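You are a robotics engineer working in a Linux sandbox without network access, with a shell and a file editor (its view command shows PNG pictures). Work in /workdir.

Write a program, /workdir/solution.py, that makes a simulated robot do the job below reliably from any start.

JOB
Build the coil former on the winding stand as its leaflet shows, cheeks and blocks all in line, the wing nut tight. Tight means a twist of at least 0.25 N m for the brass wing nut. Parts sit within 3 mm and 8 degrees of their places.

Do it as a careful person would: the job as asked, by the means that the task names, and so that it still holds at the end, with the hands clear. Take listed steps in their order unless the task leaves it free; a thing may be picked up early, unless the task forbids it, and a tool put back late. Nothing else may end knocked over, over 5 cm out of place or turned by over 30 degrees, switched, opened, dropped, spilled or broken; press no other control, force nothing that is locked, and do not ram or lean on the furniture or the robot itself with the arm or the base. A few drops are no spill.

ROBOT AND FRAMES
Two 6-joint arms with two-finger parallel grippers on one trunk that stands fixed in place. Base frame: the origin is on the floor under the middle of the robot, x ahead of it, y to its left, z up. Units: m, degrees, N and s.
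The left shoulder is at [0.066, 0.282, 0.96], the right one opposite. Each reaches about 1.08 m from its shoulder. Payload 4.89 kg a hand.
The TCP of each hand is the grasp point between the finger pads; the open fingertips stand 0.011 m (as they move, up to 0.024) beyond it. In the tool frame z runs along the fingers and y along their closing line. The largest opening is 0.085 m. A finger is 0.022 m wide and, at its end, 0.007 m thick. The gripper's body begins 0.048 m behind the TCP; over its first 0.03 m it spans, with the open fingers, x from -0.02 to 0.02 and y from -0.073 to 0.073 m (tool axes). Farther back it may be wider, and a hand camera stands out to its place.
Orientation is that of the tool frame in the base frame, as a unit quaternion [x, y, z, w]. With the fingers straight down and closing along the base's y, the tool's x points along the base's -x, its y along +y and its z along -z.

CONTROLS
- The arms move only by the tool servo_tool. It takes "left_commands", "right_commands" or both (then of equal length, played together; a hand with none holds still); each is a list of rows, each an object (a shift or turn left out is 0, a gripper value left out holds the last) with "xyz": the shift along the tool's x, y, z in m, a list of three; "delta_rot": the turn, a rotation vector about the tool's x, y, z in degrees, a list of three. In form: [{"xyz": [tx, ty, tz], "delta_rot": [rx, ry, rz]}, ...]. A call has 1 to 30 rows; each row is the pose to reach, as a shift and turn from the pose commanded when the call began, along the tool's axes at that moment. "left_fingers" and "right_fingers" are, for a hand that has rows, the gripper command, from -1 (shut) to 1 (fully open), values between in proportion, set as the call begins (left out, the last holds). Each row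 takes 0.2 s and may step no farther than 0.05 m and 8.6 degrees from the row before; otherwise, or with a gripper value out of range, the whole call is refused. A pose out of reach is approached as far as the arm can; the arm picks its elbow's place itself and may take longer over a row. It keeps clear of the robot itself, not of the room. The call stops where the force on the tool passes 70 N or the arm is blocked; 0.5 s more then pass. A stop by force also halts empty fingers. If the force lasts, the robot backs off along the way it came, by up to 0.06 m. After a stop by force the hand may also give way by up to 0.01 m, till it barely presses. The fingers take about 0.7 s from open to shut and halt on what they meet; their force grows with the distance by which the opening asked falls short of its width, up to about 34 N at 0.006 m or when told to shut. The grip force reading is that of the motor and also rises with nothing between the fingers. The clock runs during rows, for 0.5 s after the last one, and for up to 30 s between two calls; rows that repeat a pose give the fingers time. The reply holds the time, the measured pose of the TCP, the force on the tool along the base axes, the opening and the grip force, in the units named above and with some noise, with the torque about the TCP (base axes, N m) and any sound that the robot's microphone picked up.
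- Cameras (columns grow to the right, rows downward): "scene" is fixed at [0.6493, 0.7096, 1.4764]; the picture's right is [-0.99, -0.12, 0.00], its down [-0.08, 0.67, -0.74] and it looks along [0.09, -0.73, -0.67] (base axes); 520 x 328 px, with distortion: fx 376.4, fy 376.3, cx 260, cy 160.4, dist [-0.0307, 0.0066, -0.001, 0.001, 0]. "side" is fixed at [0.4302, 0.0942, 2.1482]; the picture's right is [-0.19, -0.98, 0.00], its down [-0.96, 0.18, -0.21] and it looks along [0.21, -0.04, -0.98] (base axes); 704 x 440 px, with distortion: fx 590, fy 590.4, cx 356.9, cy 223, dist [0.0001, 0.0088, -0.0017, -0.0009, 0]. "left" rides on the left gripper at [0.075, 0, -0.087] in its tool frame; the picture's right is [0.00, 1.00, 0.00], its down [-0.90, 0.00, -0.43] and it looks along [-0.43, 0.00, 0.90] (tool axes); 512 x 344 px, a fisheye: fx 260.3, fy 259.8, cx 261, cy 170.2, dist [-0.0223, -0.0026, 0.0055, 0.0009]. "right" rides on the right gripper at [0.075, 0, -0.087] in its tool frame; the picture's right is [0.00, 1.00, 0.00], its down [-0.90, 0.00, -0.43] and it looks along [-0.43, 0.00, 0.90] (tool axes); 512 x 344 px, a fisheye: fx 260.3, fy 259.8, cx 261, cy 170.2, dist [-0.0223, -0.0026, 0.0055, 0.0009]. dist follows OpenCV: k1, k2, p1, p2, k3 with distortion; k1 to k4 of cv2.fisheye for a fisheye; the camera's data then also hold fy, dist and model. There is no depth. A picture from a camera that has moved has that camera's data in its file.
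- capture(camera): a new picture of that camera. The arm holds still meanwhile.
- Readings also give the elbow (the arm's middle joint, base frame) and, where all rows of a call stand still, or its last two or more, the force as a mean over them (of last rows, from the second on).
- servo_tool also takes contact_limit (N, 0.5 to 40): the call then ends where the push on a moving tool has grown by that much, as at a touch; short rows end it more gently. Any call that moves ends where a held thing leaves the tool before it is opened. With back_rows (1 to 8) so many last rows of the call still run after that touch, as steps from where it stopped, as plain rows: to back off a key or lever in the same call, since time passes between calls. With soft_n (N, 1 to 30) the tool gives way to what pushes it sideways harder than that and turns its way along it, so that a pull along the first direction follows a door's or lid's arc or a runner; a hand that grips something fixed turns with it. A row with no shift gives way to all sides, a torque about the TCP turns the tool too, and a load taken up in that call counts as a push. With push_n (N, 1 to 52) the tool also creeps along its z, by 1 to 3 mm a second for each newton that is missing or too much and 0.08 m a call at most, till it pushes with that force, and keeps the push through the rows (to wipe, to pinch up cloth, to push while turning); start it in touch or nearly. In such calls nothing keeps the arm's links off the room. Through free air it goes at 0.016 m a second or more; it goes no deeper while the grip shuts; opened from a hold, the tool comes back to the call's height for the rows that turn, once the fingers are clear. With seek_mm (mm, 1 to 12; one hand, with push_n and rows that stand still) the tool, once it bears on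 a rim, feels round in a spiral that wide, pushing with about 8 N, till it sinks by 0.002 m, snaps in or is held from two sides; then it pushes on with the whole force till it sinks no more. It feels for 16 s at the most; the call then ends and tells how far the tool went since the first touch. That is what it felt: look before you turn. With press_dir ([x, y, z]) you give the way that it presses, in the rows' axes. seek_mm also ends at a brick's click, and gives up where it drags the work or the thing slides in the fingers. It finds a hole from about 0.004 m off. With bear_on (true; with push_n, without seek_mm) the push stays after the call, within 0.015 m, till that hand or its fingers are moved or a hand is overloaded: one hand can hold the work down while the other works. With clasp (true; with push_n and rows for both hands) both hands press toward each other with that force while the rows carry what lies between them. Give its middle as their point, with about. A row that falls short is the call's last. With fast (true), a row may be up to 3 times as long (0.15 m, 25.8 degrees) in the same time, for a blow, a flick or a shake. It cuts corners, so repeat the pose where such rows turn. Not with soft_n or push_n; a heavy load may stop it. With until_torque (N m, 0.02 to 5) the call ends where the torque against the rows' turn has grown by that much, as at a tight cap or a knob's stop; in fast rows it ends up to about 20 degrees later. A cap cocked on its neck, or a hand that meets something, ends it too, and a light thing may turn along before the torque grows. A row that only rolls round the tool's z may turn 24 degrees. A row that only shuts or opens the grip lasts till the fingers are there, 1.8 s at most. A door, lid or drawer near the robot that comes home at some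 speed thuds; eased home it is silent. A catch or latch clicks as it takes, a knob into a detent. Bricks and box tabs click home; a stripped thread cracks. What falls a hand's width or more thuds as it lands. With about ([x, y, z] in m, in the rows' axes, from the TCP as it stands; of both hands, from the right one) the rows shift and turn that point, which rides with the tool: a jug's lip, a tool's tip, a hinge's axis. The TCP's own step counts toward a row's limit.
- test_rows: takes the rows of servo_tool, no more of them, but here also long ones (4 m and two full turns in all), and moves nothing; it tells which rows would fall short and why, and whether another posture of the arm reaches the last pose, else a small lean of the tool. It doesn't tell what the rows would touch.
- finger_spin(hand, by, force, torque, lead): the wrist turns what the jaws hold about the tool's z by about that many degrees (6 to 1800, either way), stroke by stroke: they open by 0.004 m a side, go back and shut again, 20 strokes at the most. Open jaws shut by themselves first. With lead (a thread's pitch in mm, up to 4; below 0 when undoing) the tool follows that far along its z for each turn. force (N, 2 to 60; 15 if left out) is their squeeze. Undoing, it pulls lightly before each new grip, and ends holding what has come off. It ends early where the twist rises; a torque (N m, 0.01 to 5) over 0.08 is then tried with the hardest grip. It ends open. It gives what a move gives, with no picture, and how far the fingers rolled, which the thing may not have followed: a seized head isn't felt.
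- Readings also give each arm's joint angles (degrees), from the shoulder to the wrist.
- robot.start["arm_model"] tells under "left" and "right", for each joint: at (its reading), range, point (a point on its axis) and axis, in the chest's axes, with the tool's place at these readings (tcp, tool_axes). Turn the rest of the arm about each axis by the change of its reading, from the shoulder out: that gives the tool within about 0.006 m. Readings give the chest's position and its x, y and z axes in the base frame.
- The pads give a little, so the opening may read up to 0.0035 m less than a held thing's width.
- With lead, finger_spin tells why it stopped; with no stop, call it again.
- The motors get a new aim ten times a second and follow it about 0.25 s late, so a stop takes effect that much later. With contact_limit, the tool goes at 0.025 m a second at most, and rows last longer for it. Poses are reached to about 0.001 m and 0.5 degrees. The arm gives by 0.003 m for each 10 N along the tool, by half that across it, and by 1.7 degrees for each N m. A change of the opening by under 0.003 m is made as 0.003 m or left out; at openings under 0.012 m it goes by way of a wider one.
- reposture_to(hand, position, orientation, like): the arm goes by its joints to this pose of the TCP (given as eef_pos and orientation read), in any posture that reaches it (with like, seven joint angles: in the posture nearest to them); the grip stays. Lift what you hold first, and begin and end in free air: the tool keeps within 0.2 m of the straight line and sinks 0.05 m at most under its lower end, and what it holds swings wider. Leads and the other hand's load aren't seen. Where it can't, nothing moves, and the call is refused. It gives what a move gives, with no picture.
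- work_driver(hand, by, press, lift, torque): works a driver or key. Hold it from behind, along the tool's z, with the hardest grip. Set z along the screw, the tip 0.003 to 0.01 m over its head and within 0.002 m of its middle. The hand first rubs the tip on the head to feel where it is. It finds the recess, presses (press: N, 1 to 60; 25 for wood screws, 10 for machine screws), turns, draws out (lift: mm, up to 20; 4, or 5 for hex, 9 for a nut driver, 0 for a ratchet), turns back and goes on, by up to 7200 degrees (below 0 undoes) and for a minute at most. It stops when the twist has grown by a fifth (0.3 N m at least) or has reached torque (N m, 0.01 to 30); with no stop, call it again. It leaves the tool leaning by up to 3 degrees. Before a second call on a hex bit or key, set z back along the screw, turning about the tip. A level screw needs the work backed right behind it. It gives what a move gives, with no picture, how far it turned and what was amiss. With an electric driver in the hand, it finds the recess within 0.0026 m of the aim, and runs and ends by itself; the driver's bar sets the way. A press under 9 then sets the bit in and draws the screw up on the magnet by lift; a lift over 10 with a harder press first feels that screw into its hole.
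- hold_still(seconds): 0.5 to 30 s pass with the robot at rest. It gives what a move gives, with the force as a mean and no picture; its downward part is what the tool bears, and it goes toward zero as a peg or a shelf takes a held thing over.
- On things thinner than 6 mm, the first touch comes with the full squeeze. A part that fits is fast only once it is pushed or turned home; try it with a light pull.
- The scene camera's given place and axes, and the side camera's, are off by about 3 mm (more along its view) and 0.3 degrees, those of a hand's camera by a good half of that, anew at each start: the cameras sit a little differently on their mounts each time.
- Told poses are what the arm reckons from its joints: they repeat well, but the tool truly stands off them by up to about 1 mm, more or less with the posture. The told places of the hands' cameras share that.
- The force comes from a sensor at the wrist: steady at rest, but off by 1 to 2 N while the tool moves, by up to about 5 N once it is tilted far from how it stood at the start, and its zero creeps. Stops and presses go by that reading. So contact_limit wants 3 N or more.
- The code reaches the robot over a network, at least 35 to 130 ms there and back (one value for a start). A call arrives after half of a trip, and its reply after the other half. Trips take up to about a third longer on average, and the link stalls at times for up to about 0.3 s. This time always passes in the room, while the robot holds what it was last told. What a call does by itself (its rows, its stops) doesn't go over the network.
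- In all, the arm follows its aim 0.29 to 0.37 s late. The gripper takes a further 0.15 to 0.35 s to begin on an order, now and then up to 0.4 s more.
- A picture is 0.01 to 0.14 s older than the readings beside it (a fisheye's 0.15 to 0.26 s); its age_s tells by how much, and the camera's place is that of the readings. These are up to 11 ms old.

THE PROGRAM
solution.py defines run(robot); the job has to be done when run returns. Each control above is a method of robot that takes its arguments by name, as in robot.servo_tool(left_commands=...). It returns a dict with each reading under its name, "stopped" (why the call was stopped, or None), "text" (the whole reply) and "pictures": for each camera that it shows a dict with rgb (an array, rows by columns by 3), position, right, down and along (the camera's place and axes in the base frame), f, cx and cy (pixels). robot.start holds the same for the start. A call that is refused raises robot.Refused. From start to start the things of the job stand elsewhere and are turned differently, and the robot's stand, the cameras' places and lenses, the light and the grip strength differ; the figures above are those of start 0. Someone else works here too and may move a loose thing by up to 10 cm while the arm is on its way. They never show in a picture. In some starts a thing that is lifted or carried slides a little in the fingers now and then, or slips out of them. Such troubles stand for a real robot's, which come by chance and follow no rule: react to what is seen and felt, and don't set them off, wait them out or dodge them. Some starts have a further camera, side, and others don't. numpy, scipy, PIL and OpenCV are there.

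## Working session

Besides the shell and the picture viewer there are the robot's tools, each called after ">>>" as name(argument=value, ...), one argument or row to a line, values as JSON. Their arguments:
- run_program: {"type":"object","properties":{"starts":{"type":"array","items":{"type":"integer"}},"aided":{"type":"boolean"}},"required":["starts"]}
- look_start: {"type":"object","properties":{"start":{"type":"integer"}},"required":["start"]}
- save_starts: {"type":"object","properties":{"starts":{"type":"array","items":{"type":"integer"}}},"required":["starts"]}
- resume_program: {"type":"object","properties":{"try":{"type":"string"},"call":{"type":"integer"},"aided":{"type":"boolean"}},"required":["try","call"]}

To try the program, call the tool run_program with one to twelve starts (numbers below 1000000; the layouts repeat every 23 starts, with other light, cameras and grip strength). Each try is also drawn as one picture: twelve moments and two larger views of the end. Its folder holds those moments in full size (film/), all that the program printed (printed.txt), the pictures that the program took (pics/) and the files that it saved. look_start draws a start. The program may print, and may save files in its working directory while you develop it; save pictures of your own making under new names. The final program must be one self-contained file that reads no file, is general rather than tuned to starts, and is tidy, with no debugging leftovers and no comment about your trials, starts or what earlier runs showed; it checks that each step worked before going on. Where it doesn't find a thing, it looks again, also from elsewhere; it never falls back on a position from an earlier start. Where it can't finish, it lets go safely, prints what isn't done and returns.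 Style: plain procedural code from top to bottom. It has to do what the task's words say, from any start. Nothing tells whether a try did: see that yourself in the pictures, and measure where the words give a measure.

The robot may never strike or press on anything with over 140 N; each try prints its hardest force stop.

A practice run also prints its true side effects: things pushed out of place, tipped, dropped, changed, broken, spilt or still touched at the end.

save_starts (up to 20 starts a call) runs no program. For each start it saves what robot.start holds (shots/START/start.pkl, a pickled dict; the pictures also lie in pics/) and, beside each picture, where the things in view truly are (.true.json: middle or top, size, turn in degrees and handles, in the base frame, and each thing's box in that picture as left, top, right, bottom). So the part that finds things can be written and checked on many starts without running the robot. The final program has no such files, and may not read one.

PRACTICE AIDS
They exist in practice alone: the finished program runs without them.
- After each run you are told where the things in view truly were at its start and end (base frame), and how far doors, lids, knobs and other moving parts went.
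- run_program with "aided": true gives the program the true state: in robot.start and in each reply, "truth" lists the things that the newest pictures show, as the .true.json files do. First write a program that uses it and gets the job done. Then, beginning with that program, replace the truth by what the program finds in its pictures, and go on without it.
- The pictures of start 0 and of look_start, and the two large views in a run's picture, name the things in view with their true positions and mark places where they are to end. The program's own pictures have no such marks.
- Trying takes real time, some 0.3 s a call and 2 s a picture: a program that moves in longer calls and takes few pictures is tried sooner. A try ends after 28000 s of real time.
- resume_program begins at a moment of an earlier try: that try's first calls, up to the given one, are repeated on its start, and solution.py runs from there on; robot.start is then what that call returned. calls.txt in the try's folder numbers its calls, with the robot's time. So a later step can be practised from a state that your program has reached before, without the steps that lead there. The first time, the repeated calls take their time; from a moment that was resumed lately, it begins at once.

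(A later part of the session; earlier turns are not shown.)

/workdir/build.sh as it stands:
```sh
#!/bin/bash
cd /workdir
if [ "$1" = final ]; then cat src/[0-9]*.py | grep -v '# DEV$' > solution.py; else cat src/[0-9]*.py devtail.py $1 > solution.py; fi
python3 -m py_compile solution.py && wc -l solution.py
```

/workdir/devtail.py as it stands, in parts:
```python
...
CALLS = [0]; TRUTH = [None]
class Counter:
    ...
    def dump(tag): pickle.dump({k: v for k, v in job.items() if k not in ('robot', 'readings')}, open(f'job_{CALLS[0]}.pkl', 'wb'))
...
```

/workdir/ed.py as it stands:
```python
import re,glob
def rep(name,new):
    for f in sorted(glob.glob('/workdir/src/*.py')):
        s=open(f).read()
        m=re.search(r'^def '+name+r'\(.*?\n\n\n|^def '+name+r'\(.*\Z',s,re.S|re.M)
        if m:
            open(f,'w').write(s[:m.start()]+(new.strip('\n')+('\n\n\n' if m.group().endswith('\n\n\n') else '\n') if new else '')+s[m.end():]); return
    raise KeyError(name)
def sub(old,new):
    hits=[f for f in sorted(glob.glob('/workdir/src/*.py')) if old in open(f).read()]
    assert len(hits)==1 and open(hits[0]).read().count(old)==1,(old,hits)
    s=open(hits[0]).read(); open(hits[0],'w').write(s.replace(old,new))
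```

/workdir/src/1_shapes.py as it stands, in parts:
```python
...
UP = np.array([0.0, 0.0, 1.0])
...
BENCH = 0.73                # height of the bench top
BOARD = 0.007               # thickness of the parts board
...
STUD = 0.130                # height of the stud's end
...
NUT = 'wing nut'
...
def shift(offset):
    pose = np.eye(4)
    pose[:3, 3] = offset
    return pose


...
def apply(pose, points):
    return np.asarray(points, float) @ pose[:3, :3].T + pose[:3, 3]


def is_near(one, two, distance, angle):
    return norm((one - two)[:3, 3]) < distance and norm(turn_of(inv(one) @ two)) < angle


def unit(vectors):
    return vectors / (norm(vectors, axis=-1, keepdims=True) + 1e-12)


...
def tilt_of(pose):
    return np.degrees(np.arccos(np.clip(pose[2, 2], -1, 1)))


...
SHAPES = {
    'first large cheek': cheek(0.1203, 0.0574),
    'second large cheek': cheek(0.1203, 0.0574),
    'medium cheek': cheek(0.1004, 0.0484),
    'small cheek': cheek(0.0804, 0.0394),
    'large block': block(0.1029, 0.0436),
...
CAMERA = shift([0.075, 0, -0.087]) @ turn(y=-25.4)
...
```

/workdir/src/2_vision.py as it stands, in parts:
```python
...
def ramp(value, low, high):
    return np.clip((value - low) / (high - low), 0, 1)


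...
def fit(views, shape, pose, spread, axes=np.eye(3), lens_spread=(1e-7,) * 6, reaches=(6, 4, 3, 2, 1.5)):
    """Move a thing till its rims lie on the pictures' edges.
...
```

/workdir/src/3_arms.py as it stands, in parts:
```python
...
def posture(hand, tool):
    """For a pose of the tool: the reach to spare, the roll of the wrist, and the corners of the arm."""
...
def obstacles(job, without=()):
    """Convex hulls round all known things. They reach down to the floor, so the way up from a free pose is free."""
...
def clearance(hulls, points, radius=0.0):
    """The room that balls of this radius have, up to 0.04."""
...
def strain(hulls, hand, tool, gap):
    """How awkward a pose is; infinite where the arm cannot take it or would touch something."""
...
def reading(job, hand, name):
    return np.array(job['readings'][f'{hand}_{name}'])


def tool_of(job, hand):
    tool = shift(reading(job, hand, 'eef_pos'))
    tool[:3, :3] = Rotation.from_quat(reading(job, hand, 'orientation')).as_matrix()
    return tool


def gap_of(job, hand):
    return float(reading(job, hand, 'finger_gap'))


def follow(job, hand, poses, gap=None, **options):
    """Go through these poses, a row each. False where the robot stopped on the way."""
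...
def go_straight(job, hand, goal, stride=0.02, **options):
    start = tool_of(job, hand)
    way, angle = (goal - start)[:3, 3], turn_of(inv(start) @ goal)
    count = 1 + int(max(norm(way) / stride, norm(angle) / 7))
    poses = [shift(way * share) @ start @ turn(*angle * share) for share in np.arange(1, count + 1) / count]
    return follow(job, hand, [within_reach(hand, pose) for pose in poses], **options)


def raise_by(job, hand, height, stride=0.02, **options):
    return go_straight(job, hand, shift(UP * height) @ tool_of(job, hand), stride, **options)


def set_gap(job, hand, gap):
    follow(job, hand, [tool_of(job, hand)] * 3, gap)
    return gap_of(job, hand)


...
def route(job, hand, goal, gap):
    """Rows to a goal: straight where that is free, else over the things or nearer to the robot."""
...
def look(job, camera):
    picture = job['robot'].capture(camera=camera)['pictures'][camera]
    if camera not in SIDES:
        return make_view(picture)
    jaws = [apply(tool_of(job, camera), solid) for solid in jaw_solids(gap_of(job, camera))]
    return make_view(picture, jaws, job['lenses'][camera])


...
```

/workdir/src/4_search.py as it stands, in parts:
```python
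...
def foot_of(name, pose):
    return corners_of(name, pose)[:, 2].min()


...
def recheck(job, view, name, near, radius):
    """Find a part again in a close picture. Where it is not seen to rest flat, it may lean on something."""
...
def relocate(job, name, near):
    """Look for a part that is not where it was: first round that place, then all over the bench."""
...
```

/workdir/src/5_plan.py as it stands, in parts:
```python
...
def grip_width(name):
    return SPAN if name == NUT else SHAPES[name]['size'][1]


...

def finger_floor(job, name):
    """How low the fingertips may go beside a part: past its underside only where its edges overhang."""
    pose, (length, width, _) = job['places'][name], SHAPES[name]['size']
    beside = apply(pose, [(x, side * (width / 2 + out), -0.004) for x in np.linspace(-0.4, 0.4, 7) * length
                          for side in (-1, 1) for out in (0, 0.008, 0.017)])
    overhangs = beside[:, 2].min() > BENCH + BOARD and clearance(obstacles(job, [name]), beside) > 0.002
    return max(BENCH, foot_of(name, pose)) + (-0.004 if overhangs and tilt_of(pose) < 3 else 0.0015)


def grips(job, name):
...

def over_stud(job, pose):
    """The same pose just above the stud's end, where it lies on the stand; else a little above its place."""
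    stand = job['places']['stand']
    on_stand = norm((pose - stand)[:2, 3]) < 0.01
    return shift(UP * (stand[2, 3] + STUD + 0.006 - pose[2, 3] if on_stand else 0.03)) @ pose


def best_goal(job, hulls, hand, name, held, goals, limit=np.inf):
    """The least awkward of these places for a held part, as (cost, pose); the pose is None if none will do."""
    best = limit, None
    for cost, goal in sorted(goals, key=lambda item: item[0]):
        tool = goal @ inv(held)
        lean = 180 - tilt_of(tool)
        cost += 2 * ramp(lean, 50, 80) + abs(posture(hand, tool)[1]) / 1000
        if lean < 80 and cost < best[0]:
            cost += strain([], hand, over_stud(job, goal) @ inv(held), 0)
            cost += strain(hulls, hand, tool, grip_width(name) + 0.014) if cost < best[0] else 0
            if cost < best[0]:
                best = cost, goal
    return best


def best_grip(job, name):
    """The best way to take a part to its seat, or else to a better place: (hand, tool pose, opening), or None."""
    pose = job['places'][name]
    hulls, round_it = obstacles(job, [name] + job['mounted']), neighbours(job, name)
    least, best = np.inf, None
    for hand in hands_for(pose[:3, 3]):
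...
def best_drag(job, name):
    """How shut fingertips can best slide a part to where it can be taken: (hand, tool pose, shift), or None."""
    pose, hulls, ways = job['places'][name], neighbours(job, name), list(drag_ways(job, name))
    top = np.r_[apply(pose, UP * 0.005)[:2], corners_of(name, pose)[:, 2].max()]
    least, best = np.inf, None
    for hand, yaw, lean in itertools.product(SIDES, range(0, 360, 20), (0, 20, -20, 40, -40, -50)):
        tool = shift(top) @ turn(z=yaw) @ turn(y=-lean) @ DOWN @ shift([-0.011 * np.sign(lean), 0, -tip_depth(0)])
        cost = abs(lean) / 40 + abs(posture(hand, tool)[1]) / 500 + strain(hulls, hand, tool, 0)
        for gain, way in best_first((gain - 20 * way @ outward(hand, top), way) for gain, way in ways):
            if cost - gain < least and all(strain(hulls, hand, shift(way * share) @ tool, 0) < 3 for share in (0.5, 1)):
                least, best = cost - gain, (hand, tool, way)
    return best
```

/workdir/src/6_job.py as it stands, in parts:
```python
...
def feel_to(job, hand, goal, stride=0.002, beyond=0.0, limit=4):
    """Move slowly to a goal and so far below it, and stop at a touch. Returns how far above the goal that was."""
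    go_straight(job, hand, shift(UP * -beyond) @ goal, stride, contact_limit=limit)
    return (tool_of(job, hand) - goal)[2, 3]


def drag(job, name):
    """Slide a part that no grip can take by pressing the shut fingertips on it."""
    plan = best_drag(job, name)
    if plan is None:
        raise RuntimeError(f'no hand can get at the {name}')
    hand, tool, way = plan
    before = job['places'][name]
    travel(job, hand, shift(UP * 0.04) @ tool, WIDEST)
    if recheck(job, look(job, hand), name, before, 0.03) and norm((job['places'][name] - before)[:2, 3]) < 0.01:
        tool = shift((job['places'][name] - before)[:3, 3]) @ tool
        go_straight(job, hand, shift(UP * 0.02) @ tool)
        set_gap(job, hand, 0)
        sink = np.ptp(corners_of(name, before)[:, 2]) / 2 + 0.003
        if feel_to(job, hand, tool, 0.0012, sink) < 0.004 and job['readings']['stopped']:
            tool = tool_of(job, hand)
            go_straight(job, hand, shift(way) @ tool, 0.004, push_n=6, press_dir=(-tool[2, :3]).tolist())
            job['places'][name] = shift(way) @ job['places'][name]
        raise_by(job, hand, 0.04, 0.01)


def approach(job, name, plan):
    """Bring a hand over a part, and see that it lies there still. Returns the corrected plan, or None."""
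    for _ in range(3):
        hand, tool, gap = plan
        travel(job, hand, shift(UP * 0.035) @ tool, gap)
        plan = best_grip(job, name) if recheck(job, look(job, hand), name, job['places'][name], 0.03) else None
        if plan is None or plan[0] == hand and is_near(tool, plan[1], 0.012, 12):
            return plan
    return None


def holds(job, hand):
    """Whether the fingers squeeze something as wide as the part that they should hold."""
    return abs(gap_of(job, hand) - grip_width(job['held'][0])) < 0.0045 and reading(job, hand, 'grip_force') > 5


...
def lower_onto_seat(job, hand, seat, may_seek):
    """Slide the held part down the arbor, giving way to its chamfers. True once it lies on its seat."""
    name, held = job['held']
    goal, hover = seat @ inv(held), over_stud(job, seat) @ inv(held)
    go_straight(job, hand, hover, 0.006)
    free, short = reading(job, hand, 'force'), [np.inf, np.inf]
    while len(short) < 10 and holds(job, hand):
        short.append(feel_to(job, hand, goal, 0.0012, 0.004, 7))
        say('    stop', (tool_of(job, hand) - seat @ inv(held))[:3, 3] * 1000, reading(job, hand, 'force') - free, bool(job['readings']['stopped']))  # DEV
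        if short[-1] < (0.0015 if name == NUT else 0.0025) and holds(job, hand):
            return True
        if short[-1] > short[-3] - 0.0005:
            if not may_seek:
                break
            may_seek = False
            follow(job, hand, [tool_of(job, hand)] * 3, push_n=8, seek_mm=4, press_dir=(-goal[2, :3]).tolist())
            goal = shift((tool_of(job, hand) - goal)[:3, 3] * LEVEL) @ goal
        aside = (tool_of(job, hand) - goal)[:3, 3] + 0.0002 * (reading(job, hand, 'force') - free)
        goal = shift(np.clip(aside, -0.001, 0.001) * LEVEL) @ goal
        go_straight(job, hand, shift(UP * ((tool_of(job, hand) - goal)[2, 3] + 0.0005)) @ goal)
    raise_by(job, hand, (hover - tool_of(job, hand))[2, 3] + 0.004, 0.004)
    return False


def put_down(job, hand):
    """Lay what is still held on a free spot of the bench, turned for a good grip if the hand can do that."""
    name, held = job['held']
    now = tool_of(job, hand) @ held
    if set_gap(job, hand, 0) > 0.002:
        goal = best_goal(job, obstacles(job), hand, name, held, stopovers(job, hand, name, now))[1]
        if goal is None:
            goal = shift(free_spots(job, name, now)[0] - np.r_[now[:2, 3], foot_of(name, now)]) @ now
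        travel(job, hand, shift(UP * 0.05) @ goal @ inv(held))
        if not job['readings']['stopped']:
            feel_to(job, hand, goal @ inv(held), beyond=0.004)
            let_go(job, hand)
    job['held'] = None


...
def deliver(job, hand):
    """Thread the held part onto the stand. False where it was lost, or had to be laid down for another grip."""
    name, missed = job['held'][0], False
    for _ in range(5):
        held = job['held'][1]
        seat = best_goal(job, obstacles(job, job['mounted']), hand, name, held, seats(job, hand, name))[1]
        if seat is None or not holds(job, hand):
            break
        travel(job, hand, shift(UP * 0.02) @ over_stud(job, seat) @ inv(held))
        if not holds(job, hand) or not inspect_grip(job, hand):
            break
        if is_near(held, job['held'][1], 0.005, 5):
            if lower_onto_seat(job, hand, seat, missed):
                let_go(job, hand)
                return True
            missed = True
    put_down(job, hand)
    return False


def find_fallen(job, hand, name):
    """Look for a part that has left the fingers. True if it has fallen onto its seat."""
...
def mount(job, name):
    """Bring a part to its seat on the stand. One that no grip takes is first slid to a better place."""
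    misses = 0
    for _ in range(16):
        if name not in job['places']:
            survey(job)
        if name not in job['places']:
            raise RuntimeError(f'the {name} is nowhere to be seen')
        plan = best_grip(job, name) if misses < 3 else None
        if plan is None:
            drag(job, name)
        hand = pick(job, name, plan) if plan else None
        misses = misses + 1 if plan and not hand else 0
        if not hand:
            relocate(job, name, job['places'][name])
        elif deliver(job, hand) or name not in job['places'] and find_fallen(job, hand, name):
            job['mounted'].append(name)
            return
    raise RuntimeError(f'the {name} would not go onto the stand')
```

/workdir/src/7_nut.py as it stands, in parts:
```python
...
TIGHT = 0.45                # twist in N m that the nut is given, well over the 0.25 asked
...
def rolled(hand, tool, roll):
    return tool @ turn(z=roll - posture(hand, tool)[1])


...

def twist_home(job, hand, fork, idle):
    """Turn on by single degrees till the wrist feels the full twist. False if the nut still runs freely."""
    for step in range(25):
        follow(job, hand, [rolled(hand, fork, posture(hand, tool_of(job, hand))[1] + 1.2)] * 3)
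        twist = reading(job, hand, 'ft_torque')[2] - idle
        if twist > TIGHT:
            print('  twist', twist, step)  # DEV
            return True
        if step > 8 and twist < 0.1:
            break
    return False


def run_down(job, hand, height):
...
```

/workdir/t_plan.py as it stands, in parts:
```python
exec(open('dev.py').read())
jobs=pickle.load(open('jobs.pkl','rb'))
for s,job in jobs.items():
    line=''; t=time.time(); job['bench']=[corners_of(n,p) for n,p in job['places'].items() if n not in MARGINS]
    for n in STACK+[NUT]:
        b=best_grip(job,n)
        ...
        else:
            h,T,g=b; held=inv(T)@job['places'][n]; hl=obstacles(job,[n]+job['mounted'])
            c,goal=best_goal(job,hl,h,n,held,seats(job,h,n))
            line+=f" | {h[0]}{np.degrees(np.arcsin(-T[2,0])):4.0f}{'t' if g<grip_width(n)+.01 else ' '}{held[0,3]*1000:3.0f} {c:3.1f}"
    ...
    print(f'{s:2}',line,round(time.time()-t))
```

```bash
cd /workdir && python3 - <<'E'
from ed import *
rep('finger_floor','''
def finger_floor(job, name):
    """How low the fingertips may go beside a part: past its underside only where its edges overhang."""
    pose, (length, width, _) = job['places'][name], SHAPES[name]['size']
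    beside = apply(pose, [(x, side * (width / 2 + out), -0.007) for x in np.linspace(-0.4, 0.4, 7) * length
                          for side in (-1, 1) for out in (0, 0.008, 0.017)])
    overhangs = beside[:, 2].min() > BENCH + BOARD and clearance(obstacles(job, [name]), beside) > 0.002
    return max(BENCH, foot_of(name, pose)) + (-0.007 if overhangs and tilt_of(pose) < 3 else 0.0015)
''')
rep('best_goal','''
def best_goal(job, hulls, hand, name, held, goals, limit=np.inf):
    """The least awkward of these places for a held part, as (cost, pose); the pose is None if none will do.

    One picture tells a part's distance poorly, so on the stand the camera should see it from above.
    """
    best = limit, None
    slant = np.degrees(np.arccos(unit((inv(held) @ CAMERA)[:3, 3])[2]))
    for cost, goal in sorted(goals, key=lambda item: item[0]):
        tool = goal @ inv(held)
        lean = 180 - tilt_of(tool)
        cost += 2 * ramp(lean, 50, 80) + abs(posture(hand, tool)[1]) / 1000
        cost += is_on_stand(job, goal) * ramp(slant, 25, 75) * (8 if name == NUT else 0.5)
        if lean < 80 and cost < best[0]:
            cost += strain([], hand, over_stud(job, goal) @ inv(held), 0)
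            cost += strain(hulls, hand, tool, grip_width(name) + 0.014) if cost < best[0] else 0
            if cost < best[0]:
                best = cost, goal
    return best
''')
rep('over_stud','''
def is_on_stand(job, pose):
    return norm((pose - job['places']['stand'])[:2, 3]) < 0.01


def over_stud(job, pose):
    """The same pose just above the stud's end, where it lies on the stand; else a little above its place."""
    height = job['places']['stand'][2, 3] + STUD + 0.008 - pose[2, 3] if is_on_stand(job, pose) else 0.03
    return shift(UP * height) @ pose
''')
rep('approach','''
def approach(job, name, plan):
    """Bring a hand over a part, and see that it lies there still. Returns the corrected plan, or None."""
    for _ in range(3):
        hand, tool, gap = plan
        travel(job, hand, shift(UP * 0.035) @ tool, gap)
        if not recheck(job, look(job, hand), name, job['places'][name], 0.03):
            relocate(job, name, job['places'][name])
            break
        plan = best_grip(job, name)
        if plan is None or plan[0] == hand and is_near(tool, plan[1], 0.012, 12):
            return plan
    return None
''')
sub("""        raise_by(job, hand, 0.04, 0.01)


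def approach""","""        raise_by(job, hand, 0.04, 0.01)
    relocate(job, name, job['places'][name])


def approach""")
sub("""        if not hand:
            relocate(job, name, job['places'][name])
        elif deliver(job, hand) or name not in job['places'] and find_fallen(job, hand, name):""",
"""        if hand and (deliver(job, hand) or name not in job['places'] and find_fallen(job, hand, name)):""")
sub("if short[-1] < (0.0015 if name == NUT else 0.0025) and holds(job, hand):","if short[-1] < 0.0025 and holds(job, hand):")
sub('''def put_down(job, hand):''','''def lower_onto_stud(job, hand, seat):
    """Lower the nut till it touches the stud. That fixes its height, so a picture tells whether it is centred."""
    held = job['held'][1]
    go_straight(job, hand, over_stud(job, seat) @ inv(held), 0.006)
    short = feel_to(job, hand, seat @ inv(held), 0.001, 0.006)
    if job['readings']['stopped'] and holds(job, hand):
        view, tool = look(job, hand), tool_of(job, hand)
        seen, pose, _ = fit([view], SHAPES[NUT], shift(UP * -short) @ tool @ held, (0.003, 0.003, 0.0001, 2, 2, 2))
        job['held'] = NUT, inv(tool) @ pose
        print(f'  touch short {short * 1000:.1f} seen {seen:.2f}', (pose - seat)[:3, 3] * 1000, round(tilt_of(pose), 1))  # DEV
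        if seen > 0.5 and is_near(pose, seat, 0.0012, 8):
            return True
    raise_by(job, hand, 0.015, 0.004)
    return False


def put_down(job, hand):''')
sub("if lower_onto_seat(job, hand, seat, missed):","if lower_onto_stud(job, hand, seat) if name == NUT else lower_onto_seat(job, hand, seat, missed):")
rep('twist_home','''
def twist_home(job, hand, fork, idle):
    """Turn on by single degrees till the wrist feels the full twist. False if the nut still runs freely."""
    for step in range(25):
        twist = reading(job, hand, 'ft_torque')[2] - idle
        if twist > TIGHT:
            print('  twist', round(twist, 2), step)  # DEV
            return True
        if step > 8 and twist < 0.1:
            break
        follow(job, hand, [rolled(hand, fork, posture(hand, tool_of(job, hand))[1] + 1.2)] * 3)
    return False
''')
sub("(0, 20, -20, 40, -40, -50)):","(0, 20, -20, 40, -40, -50, -60, -68)):")
E
cat > x_drop.py <<'E'

# forced drops, as a stress test
import random
_travel = travel; DROPPED = set(); RNG = random.Random(int(time.time()))
def travel(job, hand, goal, gap=None):
    if job['held'] and job['held'][0] not in DROPPED:
        name = job['held'][0]; DROPPED.add(name)
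        rows = route(job, hand, goal, gap); k = int(RNG.random() ** 1.3 * (len(rows) - 3))
        if k: follow(job, hand, rows[:k])
        follow(job, hand, rows[k:k + 3], gap_of(job, hand) + 0.006)
        print('  DROP', name, k, len(rows), tool_of(job, hand)[:3, 3] * 1000, CALLS[0])
        raise_by(job, hand, 0.02); set_gap(job, hand, 0); job['readings']['stopped'] = 'left the tool'
        return
    _travel(job, hand, goal, gap)
_mount2 = mount
def mount(job, name):
    try: _mount2(job, name)
    except RuntimeError as e:
        pickle.dump({k: v for k, v in job.items() if k not in ('robot',)}, open(f'job_fail.pkl', 'wb')); raise
E
./build.sh x_drop.py; python3 t_plan.py
```

```text
1422 solution.py
 0  | l -30  -3 0.3 | r -30  -8 0.4 | l -30  -3 0.3 | l -30  -8 0.1 | l -30  -3 0.1 | r -10  -2 0.1 | l -20  -1 0.1 | l -30  -9 0.1 | r  40 -12 0.1 1
 1  | l -30  -3 0.3 | l -30  -8 0.3 | l -30  -3 0.3 | r -30  -8 0.1 | l -30  -3 0.1 | r -30  -8 0.1 | r -30  -3 0.1 | r -30  -9 0.1 | r  20 -18 2.0 1
 2  | l -30  -3 0.3 | l -30  -8 0.3 | l -30  -3 0.3 | r -30  -8 0.1 | l -30  -3 0.1 | r -30  -8 0.1 | l  30   3 0.5 | r -30  -9 0.1 | r  40 -12 0.1 1
 3  | l -30  -3 0.2 | r -20   9 0.2 | l -30  -3 0.2 | r  30 -11 0.4 | l -30  -3 0.0 | l -30  -8 0.0 | l -30  -3 0.0 | l -30  -9 0.0 | DRAG ('right', 40, array([-0.01, -0.08,  0.  ])) 5
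 4  | l  30   3 0.7 | r -30  -8 0.3 | r -30  -3 0.3 | r -30  -8 0.1 | l -30  -3 0.1 | l -30  -8 0.1 | l -30  -3 0.1 | DRAG ('left', 50, array([0.03, 0.03, 0.  ])) | r  40 -12 0.1 8
 5  | l -30  -3 0.3 | r -30  -8 0.4 | l -30  -3 0.3 | l -30  11 0.1 | l -30  -3 0.1 | l -30  -8 0.1 | l -30  -3 0.1 | r -30  -9 0.1 | r  40 -12 0.1 2
 6  | l -30  -3 0.3 | r -30  -8 0.4 | l -30  -3 0.3 | DRAG ('right', 0, array([-0.07, -0.04,  0.  ])) | l -30  -3 0.1 | r -30  -8 0.1 | l -30  -3 0.1 | l -30  -9 0.1 | r  40 -12 0.1 8
 7  | l -30  -3 0.3 | r -30  -8 0.4 | l -30  -3 0.3 | l -30  -8 0.1 | l -30  -3 0.1 | r -40 -11 0.1 | l -30  -3 0.1 | r -30  -9 0.1 | r  40 -12 0.1 1
 8  | l -30  -3 0.3 | r -30  -8 0.3 | l -30  -3 0.3 | r -30  -8 0.1 | l -30  -3 0.1 | l -48  -1 0.1 | l -30  -3 0.1 | r -48 -13 0.1 | r  40 -12 0.1 2
 9  | l  30   3 0.7 | r -30  -8 0.3 | l -30  -3 0.3 | r -48t  2 0.1 | l -30  -3 0.1 | r -30  -8 0.1 | r -30  -3 0.1 | r -30  -9 0.1 | r  40 -12 0.1 2
10  | l  30   3 0.7 | r -30  -8 0.4 | l -30  -3 0.3 | l -30  -8 0.1 | l -30  -3 0.1 | r -30  -8 0.1 | l -10  -0 0.1 | l -30  -9 0.1 | r  20 -18 2.1 1
11  | l -30  -3 0.3 | r -30  -8 0.4 | l -30  -3 0.3 | r -30  -8 0.1 | l -30  -3 0.1 | l -30  -8 0.1 | l  30   3 0.5 | r -30  -9 0.1 | r  40 -12 0.1 1
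12  | l  30   3 0.7 | l -30  -8 0.3 | l -30  -3 0.3 | r -30  -8 0.1 | l -30  -3 0.1 | l -30  -8 0.1 | l -10  -0 0.1 | r -30  -9 0.1 | r  40 -12 0.1 2
13  | l  30   3 0.7 | l -30  -8 0.3 | l -30  -3 0.3 | l -30  -8 0.1 | l -30  -3 0.1 | r -30  -8 0.1 | l -10  -0 0.1 | r -30  -9 0.1 | r  40 -12 0.1 1
14  | r -40  -5 0.1 | r -30  -8 0.3 | l -30  -3 0.3 | r -30  -8 0.1 | l -30  -3 0.1 | r -30  -8 0.1 | l -20  -1 0.3 | r -30  -9 0.1 | r  40 -12 0.1 1
15  | l -30  -3 0.3 | r -30  -8 0.5 | l -30  -3 0.3 | r -30  -8 0.2 | l -30  -3 0.1 | l -30  -8 0.1 | l  30   3 0.5 | l -30  -9 0.1 | r  40 -12 0.1 1
16  | l  30   3 0.7 | r -30  -8 0.3 | r -30  -3 0.3 | r -20  -5 0.1 | r -30  -3 0.1 | r -30  -8 0.1 | r -30  -3 0.1 | r -30  -9 0.1 | r  40 -12 0.1 1
17  | l  30   3 0.7 | r -30  -8 0.3 | l -30  -3 0.3 | DRAG ('right', 20, array([-0.04, -0.07,  0.  ])) | l -30  -3 0.1 | r -10  -2 0.1 | r -40  -5 0.1 | r -30  -9 0.1 | r  40 -12 0.1 5
18  | l  30   3 0.7 | r  30   8 0.7 | l -30  -3 0.3 | r -10 -14 0.1 | l -30  -3 0.1 | r -30  -8 0.1 | r -40  -5 0.1 | r -30  -9 0.1 | r  40 -12 0.1 2
19  | l -30  -3 0.3 | r -30  -8 0.4 | l -30  -3 0.3 | r -30  -8 0.1 | l -30  -3 0.1 | r -30  -8 0.1 | l -30  -3 0.1 | l -30  -9 0.1 | r  40 -12 0.1 1
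20  | l -30  -3 0.2 | l -30  -8 0.3 | l -30  -3 0.2 | l -20  -5 0.0 | l -30  -3 0.0 | l -30  -8 0.0 | l -30  -3 0.0 | l -30  -9 0.0 | r -40 -18 inf 1
21  | l -30  -3 0.3 | r -48 -13 0.4 | l -30  -3 0.3 | l -30  -8 0.1 | l -30  -3 0.1 | r -48 -13 0.1 | l  30t  3 0.5 | r -30  -9 0.1 | l  40 -12 0.1 2
22  | l  30   3 0.7 | r -30  -8 0.4 | l -30  -3 0.3 | r -30   2 0.1 | l -30  -3 0.1 | r -30  -8 0.1 | r -30  -3 0.1 | r -30  -9 0.1 | l  40 -12 0.1 2
```

>>> run_program(
  starts=[1,2,5,7,8,9],
  aided=true,
)

```text
start 1: the program ran to its end; ended at 1004 s after 431 calls; force stops 0; side effects: none; picture: runs/016_start1/film.png
truly, at the start (base frame, m): large former cheek middle [0.876, 0.254, 0.75], turned -22.0 degrees; large former block middle [0.831, -0.135, 0.736], turned -91.0 degrees; large former cheek middle [0.688, 0.207, 0.75], turned -20.0 degrees; medium former block middle [0.942, -0.164, 0.736], turned -5.0 degrees; medium former cheek middle [0.726, 0.31, 0.75], turned -18.0 degrees; small former block middle [0.765, -0.039, 0.736], turned 158.0 degrees; small former cheek middle [0.838, 0.151, 0.75], turned -16.0 degrees; steel clamp collar middle [0.745, -0.216, 0.735], turned 77.0 degrees; brass wing nut middle [0.891, -0.323, 0.742], turned 48.0 degrees; ribbed parts board middle [0.782, 0.23, 0.739], turned -110.0 degrees
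truly, at the end (base frame, m): large former cheek middle [0.85, 0.01, 0.8], turned -90.0 degrees; large former block middle [0.85, 0.01, 0.791], turned -90.0 degrees; large former cheek middle [0.85, 0.01, 0.782], turned 90.0 degrees; medium former block middle [0.85, 0.01, 0.809], turned -90.0 degrees; medium former cheek middle [0.85, 0.01, 0.818], turned -90.0 degrees; small former block middle [0.85, 0.01, 0.827], turned 90.0 degrees; small former cheek middle [0.85, 0.01, 0.836], turned -90.0 degrees; steel clamp collar middle [0.85, 0.01, 0.844], turned 44.0 degrees; brass wing nut middle [0.85, 0.01, 0.863], turned -96.0 degrees
truly, parts that move: brown spares mailer left inner wall turns from 90 (shut) to 0 (open) degrees: -0 at the start, -0 to -0 on the way, -0 at the end; brown spares mailer left wall top turns from 90 (shut) to 0 (open) degrees: -0 at the start, -0 to -0 on the way, -0 at the end; brown spares mailer left outer wall turns from 90 (shut) to 0 (open) degrees: -0 at the start, -0 to -0 on the way, -0 at the end; brown spares mailer left front ear turns from 90 (shut) to 0 (open) degrees: -0 at the start, -0 to -0 on the way, -0 at the end; brown spares mailer left back ear turns from 90 (shut) to 0 (open) degrees: 0 at the start, 0 to 0 on the way, 0 at the end; brown spares mailer left lid wing turns from 90 (shut) to 0 (open) degrees: 0 at the start, 0 to 0 on the way, 0 at the end
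  !! call 48 ['heard: thud']
  DROP first large cheek 8 24 [749.8 137.9 920.5] 48
  * put_down ['left'] 51
  * relocate ['first large cheek'] 53
  DROP large block 8 37 [ 835.1 -102.7  919.5] 78
  * put_down ['right'] 81
  * relocate ['large block'] 83
  DROP second large cheek 0 17 [872.3 255.7 897.3] 105
  * put_down ['left'] 108
  * relocate ['second large cheek'] 110
  !! call 134 ['heard: thud']
  DROP medium block 16 50 [ 909.9 -112.7  980. ] 134
  * put_down ['right'] 137
  * relocate ['medium block'] 139
  !! call 161 ['heard: thud']
  DROP medium cheek 3 23 [740.2 291.1 919.4] 161
  * put_down ['left'] 164
  * relocate ['medium cheek'] 166
  !! call 197 ['heard: thud']
  DROP small block 8 47 [772.4 -30.8 920.7] 197
  * put_down ['right'] 200
  * relocate ['small block'] 202
  !! call 243 ['heard: thud']
  DROP small cheek 16 47 [838.1 100.1 919.7] 243
  * put_down ['right'] 246
  * relocate ['small cheek'] 249
  !! call 254 ['stopped in row 3 (left hand): the held thing left the tool; the commanded pose is now the measured one']
  * relocate ['collar'] 285
  !! call 293 ['heard: thud']
  DROP collar 8 17 [ 781.3 -107.7  919.7] 293
  * put_down ['right'] 296
  * relocate ['collar'] 298
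  !! call 318 ['heard: thud']
  DROP wing nut 7 37 [ 888.6 -276.7  919.8] 318
  * put_down ['right'] 321
  * relocate ['wing nut'] 323
  * put_down ['right'] 334
  touch short -0.1 seen 0.78 [-0.7  0.4  0. ] 0.2
  on stand wing nut 0.58 <[  0.1   0.1 129.5] yaw 101.5 tilt 0.0>
  on stand wing nut 0.58 <[  0.1   0.1 129.8] yaw 101.5 tilt 0.0>
  on stand wing nut 0.68 <[  0.1   0.1 128.2] yaw 101.2 tilt 0.0>
  twist 0.52 0
  !! call 426 ['stopped in row 1 (left hand): the held thing left the tool; the commanded pose is now the measured one']
  on stand wing nut 0.68 <[  0.    0.1 118.6] yaw 172.1 tilt 0.1>
The coil former is built and its wing nut is tight.
calls 431 looks 69 real 754 cpu 55

start 2: the program ran to its end; ended at 624 s after 284 calls; force stops 1, the hardest at 70 N; side effects: none; picture: runs/016_start2/film.png
truly, at the start (base frame, m): large former cheek middle [0.914, 0.276, 0.75], turned -15.0 degrees; large former block middle [0.847, -0.11, 0.736], turned 28.0 degrees; large former cheek middle [0.733, 0.205, 0.75], turned -13.0 degrees; medium former block middle [0.895, -0.393, 0.736], turned -166.0 degrees; medium former cheek middle [0.758, 0.312, 0.75], turned -11.0 degrees; small former block middle [0.883, -0.228, 0.736], turned -47.0 degrees; small former cheek middle [0.889, 0.169, 0.75], turned -9.0 degrees; steel clamp collar middle [0.733, -0.052, 0.735], turned -76.0 degrees; brass wing nut middle [0.8, -0.281, 0.742], turned -76.0 degrees; ribbed parts board middle [0.823, 0.24, 0.739], turned -103.0 degrees
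truly, at the end (base frame, m): large former cheek middle [0.85, 0.01, 0.8], turned -90.0 degrees; large former block middle [0.85, 0.009, 0.791], turned 90.0 degrees; large former cheek middle [0.85, 0.01, 0.782], turned 90.0 degrees; medium former block middle [0.911, -0.409, 0.747], turned -178.0 degrees; medium former cheek middle [0.758, 0.312, 0.75], turned -11.0 degrees; small former block middle [0.883, -0.228, 0.736], turned -47.0 degrees; small former cheek middle [0.889, 0.169, 0.75], turned -9.0 degrees; steel clamp collar middle [0.733, -0.052, 0.735], turned -76.0 degrees; brass wing nut middle [0.8, -0.281, 0.742], turned -76.0 degrees
truly, parts that move: brown spares mailer left inner wall turns from 90 (shut) to 0 (open) degrees: -0 at the start, -0 to -0 on the way, -0 at the end; brown spares mailer left wall top turns from 90 (shut) to 0 (open) degrees: -0 at the start, -0 to -0 on the way, -0 at the end; brown spares mailer left outer wall turns from 90 (shut) to 0 (open) degrees: -0 at the start, -0 to -0 on the way, -0 at the end; brown spares mailer left back ear turns from 90 (shut) to 0 (open) degrees: 0 at the start, 0 to 0 on the way, 0 at the end; brown spares mailer left lid wing turns from 90 (shut) to 0 (open) degrees: 0 at the start, 0 to 0 on the way, 0 at the end
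  !! call 54 ['heard: thud']
  DROP first large cheek 19 47 [779.4 120.3 920.1] 54
  * put_down ['right'] 57
  * relocate ['first large cheek'] 60
  DROP large block 20 47 [846.1 -55.7 920.7] 84
  * put_down ['left'] 87
  * relocate ['large block'] 90
  DROP second large cheek 0 18 [908.4 276.7 897.7] 115
  * put_down ['left'] 118
  * relocate ['second large cheek'] 120
  * relocate ['medium block'] 144
  * drag ['medium block'] 144
  !! call 152 ['heard: thud']
  DROP medium block 5 22 [ 861.8 -328.7  919.1] 152
  * put_down ['right'] 155
  * relocate ['medium block'] 157
  * relocate ['medium block'] 166
  * drag ['medium block'] 166
  * relocate ['medium block'] 175
  * drag ['medium block'] 175
  * relocate ['medium block'] 184
  * drag ['medium block'] 184
  * relocate ['medium block'] 193
  * drag ['medium block'] 193
  * relocate ['medium block'] 202
  * drag ['medium block'] 202
  * relocate ['medium block'] 211
  * drag ['medium block'] 211
  * relocate ['medium block'] 220
  * drag ['medium block'] 220
  * relocate ['medium block'] 229
  * drag ['medium block'] 229
  * relocate ['medium block'] 238
  * drag ['medium block'] 238
  * relocate ['medium block'] 247
  * drag ['medium block'] 247
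  * relocate ['medium block'] 256
  * drag ['medium block'] 256
  * relocate ['medium block'] 265
  * drag ['medium block'] 265
  * relocate ['medium block'] 274
  * drag ['medium block'] 274
  * relocate ['medium block'] 283
  * drag ['medium block'] 283
Stopped: the medium block would not go onto the stand. Not done: mounting the medium block, mounting the medium cheek, mounting the small block, mounting the small cheek, mounting the collar, mounting the wing nut, tightening the wing nut.
calls 284 looks 66 real 533 cpu 71

start 5: the program ran to its end; ended at 328 s after 135 calls; force stops 0; side effects: cf cheek on the floor; picture: runs/016_start5/film.png
truly, at the start (base frame, m): large former cheek middle [0.845, 0.277, 0.75], turned 25.0 degrees; large former block middle [1.009, -0.265, 0.736], turned 125.0 degrees; large former cheek middle [0.752, 0.107, 0.75], turned 27.0 degrees; medium former block middle [0.776, -0.213, 0.736], turned 92.0 degrees; medium former cheek middle [0.702, 0.205, 0.75], turned 29.0 degrees; small former block middle [0.687, -0.104, 0.736], turned 52.0 degrees; small former cheek middle [0.895, 0.179, 0.75], turned 31.0 degrees; steel clamp collar middle [0.818, -0.108, 0.735], turned -38.0 degrees; brass wing nut middle [0.834, -0.232, 0.742], turned -74.0 degrees
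truly, at the end (base frame, m): large former cheek middle [0.85, 0.01, 0.782], turned 91.0 degrees; large former block middle [0.85, 0.01, 0.791], turned -90.0 degrees; large former cheek middle [0.417, 0.188, 0.002], turned -130.0 degrees; medium former block middle [0.776, -0.213, 0.736], turned 92.0 degrees; medium former cheek middle [0.706, 0.216, 0.75], turned 25.0 degrees; small former block middle [0.687, -0.104, 0.736], turned 52.0 degrees; small former cheek middle [0.896, 0.165, 0.748], turned 25.0 degrees; steel clamp collar middle [0.818, -0.108, 0.735], turned -38.0 degrees; brass wing nut middle [0.834, -0.232, 0.742], turned -74.0 degrees
truly, parts that move: brown spares mailer left inner wall turns from 90 (shut) to 0 (open) degrees: -0 at the start, -0 to -0 on the way, -0 at the end; brown spares mailer left wall top turns from 90 (shut) to 0 (open) degrees: -0 at the start, -0 to -0 on the way, -0 at the end; brown spares mailer left lid wing turns from 90 (shut) to 0 (open) degrees: 0 at the start, 0 to 0 on the way, 0 at the end; brown spares mailer left back ear turns from 90 (shut) to 0 (open) degrees: 0 at the start, 0 to 0 on the way, 0 at the end; brown spares mailer left outer wall turns from 90 (shut) to 0 (open) degrees: -0 at the start, -0 to -0 on the way, -0 at the end
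  DROP first large cheek 37 47 [850.1  47.5 919.2] 53
  * put_down ['left'] 56
  * relocate ['first large cheek'] 62
  !! call 88 ['heard: thud']
  DROP large block 4 47 [ 985.7 -263.1  979.6] 88
  * put_down ['right'] 91
  * relocate ['large block'] 105
  !! call 132 ['heard: thud', 'stopped in row 6 (left hand): the held thing left the tool; the commanded pose is now the measured one']
Stopped: row 1 steps farther than a row can; nothing moved. Not done: mounting the second large cheek, mounting the medium block, mounting the medium cheek, mounting the small block, mounting the small cheek, mounting the collar, mounting the wing nut, tightening the wing nut.
  !! call 134 ['heard: thud']
  * put_down ['left'] 134
calls 135 looks 39 real 308 cpu 61

start 7: the program ran to its end; ended at 587 s after 267 calls; force stops 0; side effects: none; picture: runs/016_start7/film.png
truly, at the start (base frame, m): large former cheek middle [0.84, 0.351, 0.75], turned 17.0 degrees; large former block middle [0.717, -0.313, 0.736], turned 172.0 degrees; large former cheek middle [0.724, 0.195, 0.75], turned 19.0 degrees; medium former block middle [0.674, 0.009, 0.736], turned 48.0 degrees; medium former cheek middle [0.689, 0.3, 0.75], turned 21.0 degrees; small former block middle [1.007, -0.317, 0.736], turned 114.0 degrees; small former cheek middle [0.875, 0.247, 0.75], turned 23.0 degrees; steel clamp collar middle [0.971, -0.119, 0.735], turned -150.0 degrees; brass wing nut middle [0.75, -0.133, 0.742], turned -17.0 degrees
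truly, at the end (base frame, m): large former cheek middle [0.85, 0.06, 0.782], turned 90.0 degrees; large former block middle [0.85, 0.06, 0.791], turned 91.0 degrees; large former cheek middle [0.85, 0.06, 0.8], turned -88.0 degrees; medium former block middle [0.85, 0.06, 0.809], turned -90.0 degrees; medium former cheek middle [0.85, 0.06, 0.818], turned 91.0 degrees; small former block middle [0.85, 0.06, 0.827], turned -89.0 degrees; small former cheek middle [0.937, 0.066, 0.732], turned 82.0 degrees; steel clamp collar middle [0.971, -0.119, 0.735], turned -150.0 degrees; brass wing nut middle [0.75, -0.133, 0.742], turned -17.0 degrees
truly, parts that move: brown spares mailer left inner wall turns from 90 (shut) to 0 (open) degrees: -0 at the start, -0 to -0 on the way, -0 at the end; brown spares mailer left wall top turns from 90 (shut) to 0 (open) degrees: -0 at the start, -0 to -0 on the way, -0 at the end; brown spares mailer left outer wall turns from 90 (shut) to 0 (open) degrees: -0 at the start, -0 to -0 on the way, -0 at the end; brown spares mailer left front ear turns from 90 (shut) to 0 (open) degrees: -0 at the start, -0 to -0 on the way, -0 at the end; brown spares mailer left back ear turns from 90 (shut) to 0 (open) degrees: 0 at the start, 0 to 0 on the way, 0 at the end; brown spares mailer left lid wing turns from 90 (shut) to 0 (open) degrees: 0 at the start, 0 to 0 on the way, 0 at the end
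  !! call 50 ['stopped in row 4 (left hand): the held thing left the tool; the commanded pose is now the measured one']
  * put_down ['left'] 51
  * relocate ['first large cheek'] 53
  DROP first large cheek 12 18 [850.2  80.8 919.9] 61
  * put_down ['left'] 64
  * relocate ['first large cheek'] 70
  DROP large block 1 20 [ 723.6 -312.6  920.4] 93
  * put_down ['right'] 96
  * relocate ['large block'] 98
  !! call 121 ['heard: thud']
  DROP second large cheek 8 18 [798.  122.3 920. ] 121
  * put_down ['left'] 124
  * relocate ['second large cheek'] 126
  DROP medium block 30 47 [796.2  47.2 920.1] 162
  * put_down ['left'] 165
  * relocate ['medium block'] 167
  !! call 188 ['heard: thud']
  DROP medium cheek 9 17 [803.  138.9 919.5] 188
  * put_down ['left'] 191
  * relocate ['medium cheek'] 193
  !! call 227 ['heard: thud']
  DROP small block 2 43 [1001.5 -311.6  919.9] 227
  * put_down ['right'] 230
  * relocate ['small block'] 232
  !! call 257 ['heard: thud']
  DROP small cheek 18 22 [850.1  59.8 920.2] 257
  * put_down ['left'] 260
  * relocate ['small cheek'] 266
Stopped: no hand can get at the small cheek. Not done: mounting the small cheek, mounting the collar, mounting the wing nut, tightening the wing nut.
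calls 267 looks 56 real 505 cpu 49

start 8: the program ran to its end; ended at 692 s after 286 calls; force stops 0; side effects: none; picture: runs/016_start8/film.png
truly, at the start (base frame, m): large former cheek middle [0.838, 0.215, 0.75], turned 11.0 degrees; large former block middle [0.811, -0.257, 0.736], turned -27.0 degrees; large former cheek middle [0.706, 0.072, 0.75], turned 13.0 degrees; medium former block middle [0.662, -0.038, 0.736], turned -176.0 degrees; medium former cheek middle [0.682, 0.18, 0.75], turned 15.0 degrees; small former block middle [0.853, -0.157, 0.736], turned -1.0 degrees; small former cheek middle [0.862, 0.108, 0.75], turned 17.0 degrees; steel clamp collar middle [1.049, -0.316, 0.735], turned 25.0 degrees; brass wing nut middle [0.651, -0.125, 0.742], turned -49.0 degrees; ribbed parts board middle [0.772, 0.144, 0.739], turned -77.0 degrees
truly, at the end (base frame, m): large former cheek middle [0.85, -0.04, 0.8], turned -90.0 degrees; large former block middle [0.85, -0.04, 0.791], turned -90.0 degrees; large former cheek middle [0.85, -0.04, 0.782], turned -90.0 degrees; medium former block middle [0.85, -0.04, 0.809], turned 90.0 degrees; medium former cheek middle [0.85, -0.04, 0.818], turned 90.0 degrees; small former block middle [0.85, -0.04, 0.827], turned -91.0 degrees; small former cheek middle [0.85, -0.04, 0.836], turned -90.0 degrees; steel clamp collar middle [0.987, -0.269, 0.735], turned 25.0 degrees; brass wing nut middle [0.651, -0.125, 0.742], turned -49.0 degrees
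truly, parts that move: brown spares mailer left inner wall turns from 90 (shut) to 0 (open) degrees: -0 at the start, -0 to -0 on the way, -0 at the end; brown spares mailer left wall top turns from 90 (shut) to 0 (open) degrees: -0 at the start, -0 to -0 on the way, -0 at the end; brown spares mailer left outer wall turns from 90 (shut) to 0 (open) degrees: -0 at the start, -0 to -0 on the way, -0 at the end; brown spares mailer left back ear turns from 90 (shut) to 0 (open) degrees: 0 at the start, 0 to 0 on the way, 0 at the end; brown spares mailer left lid wing turns from 90 (shut) to 0 (open) degrees: 0 at the start, 0 to 0 on the way, 0 at the end
  !! call 48 ['heard: thud']
  DROP first large cheek 6 18 [760.2  37.9 920.6] 48
  * put_down ['left'] 51
  * relocate ['first large cheek'] 53
  * relocate ['first large cheek'] 64
  * drag ['first large cheek'] 64
  * relocate ['first large cheek'] 75
  * drag ['first large cheek'] 75
  * relocate ['first large cheek'] 84
  * drag ['first large cheek'] 84
  !! call 107 ['heard: thud']
  DROP large block 3 16 [ 819.  -237.9  920.1] 107
  * put_down ['right'] 110
  * relocate ['large block'] 112
  DROP second large cheek 0 47 [832.5 214.9 897.6] 134
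  * put_down ['left'] 137
  * relocate ['second large cheek'] 139
  !! call 163 ['heard: thud']
  DROP medium block 6 21 [720.5 -40.5 920. ] 163
  * put_down ['right'] 166
  * relocate ['medium block'] 168
  !! call 190 ['heard: thud']
  DROP medium cheek 2 18 [688.8 182.2 920.1] 190
  * put_down ['left'] 193
  * relocate ['medium cheek'] 195
  !! call 219 ['heard: thud']
  DROP small block 10 57 [ 837.  -127.6  919.7] 219
  * put_down ['left'] 222
  * relocate ['small block'] 225
  !! call 247 ['heard: thud']
  DROP small cheek 5 17 [860.9  65.9 920.2] 247
  * put_down ['left'] 250
  * relocate ['small cheek'] 252
  * relocate ['small cheek'] 261
  * drag ['small cheek'] 261
  * relocate ['collar'] 285
  * drag ['collar'] 285
Stopped: no hand can get at the collar. Not done: mounting the collar, mounting the wing nut, tightening the wing nut.
calls 286 looks 58 real 588 cpu 63

start 9: the program ran to its end; ended at 736 s after 313 calls; force stops 0; side effects: none; picture: runs/016_start9/film.png
truly, at the start (base frame, m): large former cheek middle [0.875, 0.208, 0.75], turned -1.0 degrees; large former block middle [0.91, -0.252, 0.736], turned 107.0 degrees; large former cheek middle [0.717, 0.096, 0.75], turned 1.0 degrees; medium former block middle [0.93, -0.006, 0.736], turned 143.0 degrees; medium former cheek middle [0.715, 0.206, 0.75], turned 3.0 degrees; small former block middle [0.671, -0.33, 0.736], turned -83.0 degrees; small former cheek middle [0.877, 0.098, 0.75], turned 5.0 degrees; steel clamp collar middle [0.715, 0.007, 0.735], turned -159.0 degrees; brass wing nut middle [0.77, -0.245, 0.742], turned -54.0 degrees
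truly, at the end (base frame, m): large former cheek middle [0.85, -0.09, 0.782], turned 90.0 degrees; large former block middle [0.85, -0.09, 0.791], turned 89.0 degrees; large former cheek middle [0.85, -0.09, 0.8], turned 88.0 degrees; medium former block middle [0.9, 0.013, 0.747], turned 149.0 degrees; medium former cheek middle [0.715, 0.206, 0.75], turned 3.0 degrees; small former block middle [0.671, -0.33, 0.736], turned -83.0 degrees; small former cheek middle [0.863, 0.147, 0.746], turned 76.0 degrees; steel clamp collar middle [0.714, 0.007, 0.735], turned -159.0 degrees; brass wing nut middle [0.77, -0.245, 0.742], turned -54.0 degrees
  DROP first large cheek 16 20 [850.5 -84.4 919.5] 48
  * put_down ['left'] 51
  * relocate ['first large cheek'] 58
  * relocate ['large block'] 98
  !! call 106 ['heard: thud']
  DROP large block 16 40 [ 917.5 -178.1  979.4] 106
  * put_down ['right'] 109
  * relocate ['large block'] 111
  !! call 134 ['heard: thud']
  DROP second large cheek 11 20 [810.1 -26.7 920.4] 134
  * put_down ['left'] 137
  * relocate ['second large cheek'] 140
  !! call 161 ['heard: thud']
  DROP medium block 9 47 [894.7 -10.1 920.3] 161
  * put_down ['right'] 164
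  * relocate ['medium block'] 166
  * relocate ['medium block'] 176
  * drag ['medium block'] 176
  * relocate ['medium block'] 186
  * drag ['medium block'] 186
  * relocate ['medium block'] 196
  * drag ['medium block'] 196
  * relocate ['medium block'] 207
  * drag ['medium block'] 207
  * relocate ['medium block'] 216
  * drag ['medium block'] 216
  * relocate ['medium block'] 227
  * drag ['medium block'] 227
  * relocate ['medium block'] 236
  * drag ['medium block'] 236
  * relocate ['medium block'] 245
  * drag ['medium block'] 245
  * relocate ['medium block'] 256
  * drag ['medium block'] 256
  * relocate ['medium block'] 265
  * drag ['medium block'] 265
  * relocate ['medium block'] 274
  * drag ['medium block'] 274
  * relocate ['medium block'] 283
  * drag ['medium block'] 283
  * relocate ['medium block'] 294
  * drag ['medium block'] 294
  * relocate ['medium block'] 303
  * drag ['medium block'] 303
  * relocate ['medium block'] 312
  * drag ['medium block'] 312
Stopped: the medium block would not go onto the stand. Not done: mounting the medium block, mounting the medium cheek, mounting the small block, mounting the small cheek, mounting the collar, mounting the wing nut, tightening the wing nut.
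calls 313 looks 70 real 563 cpu 63
```

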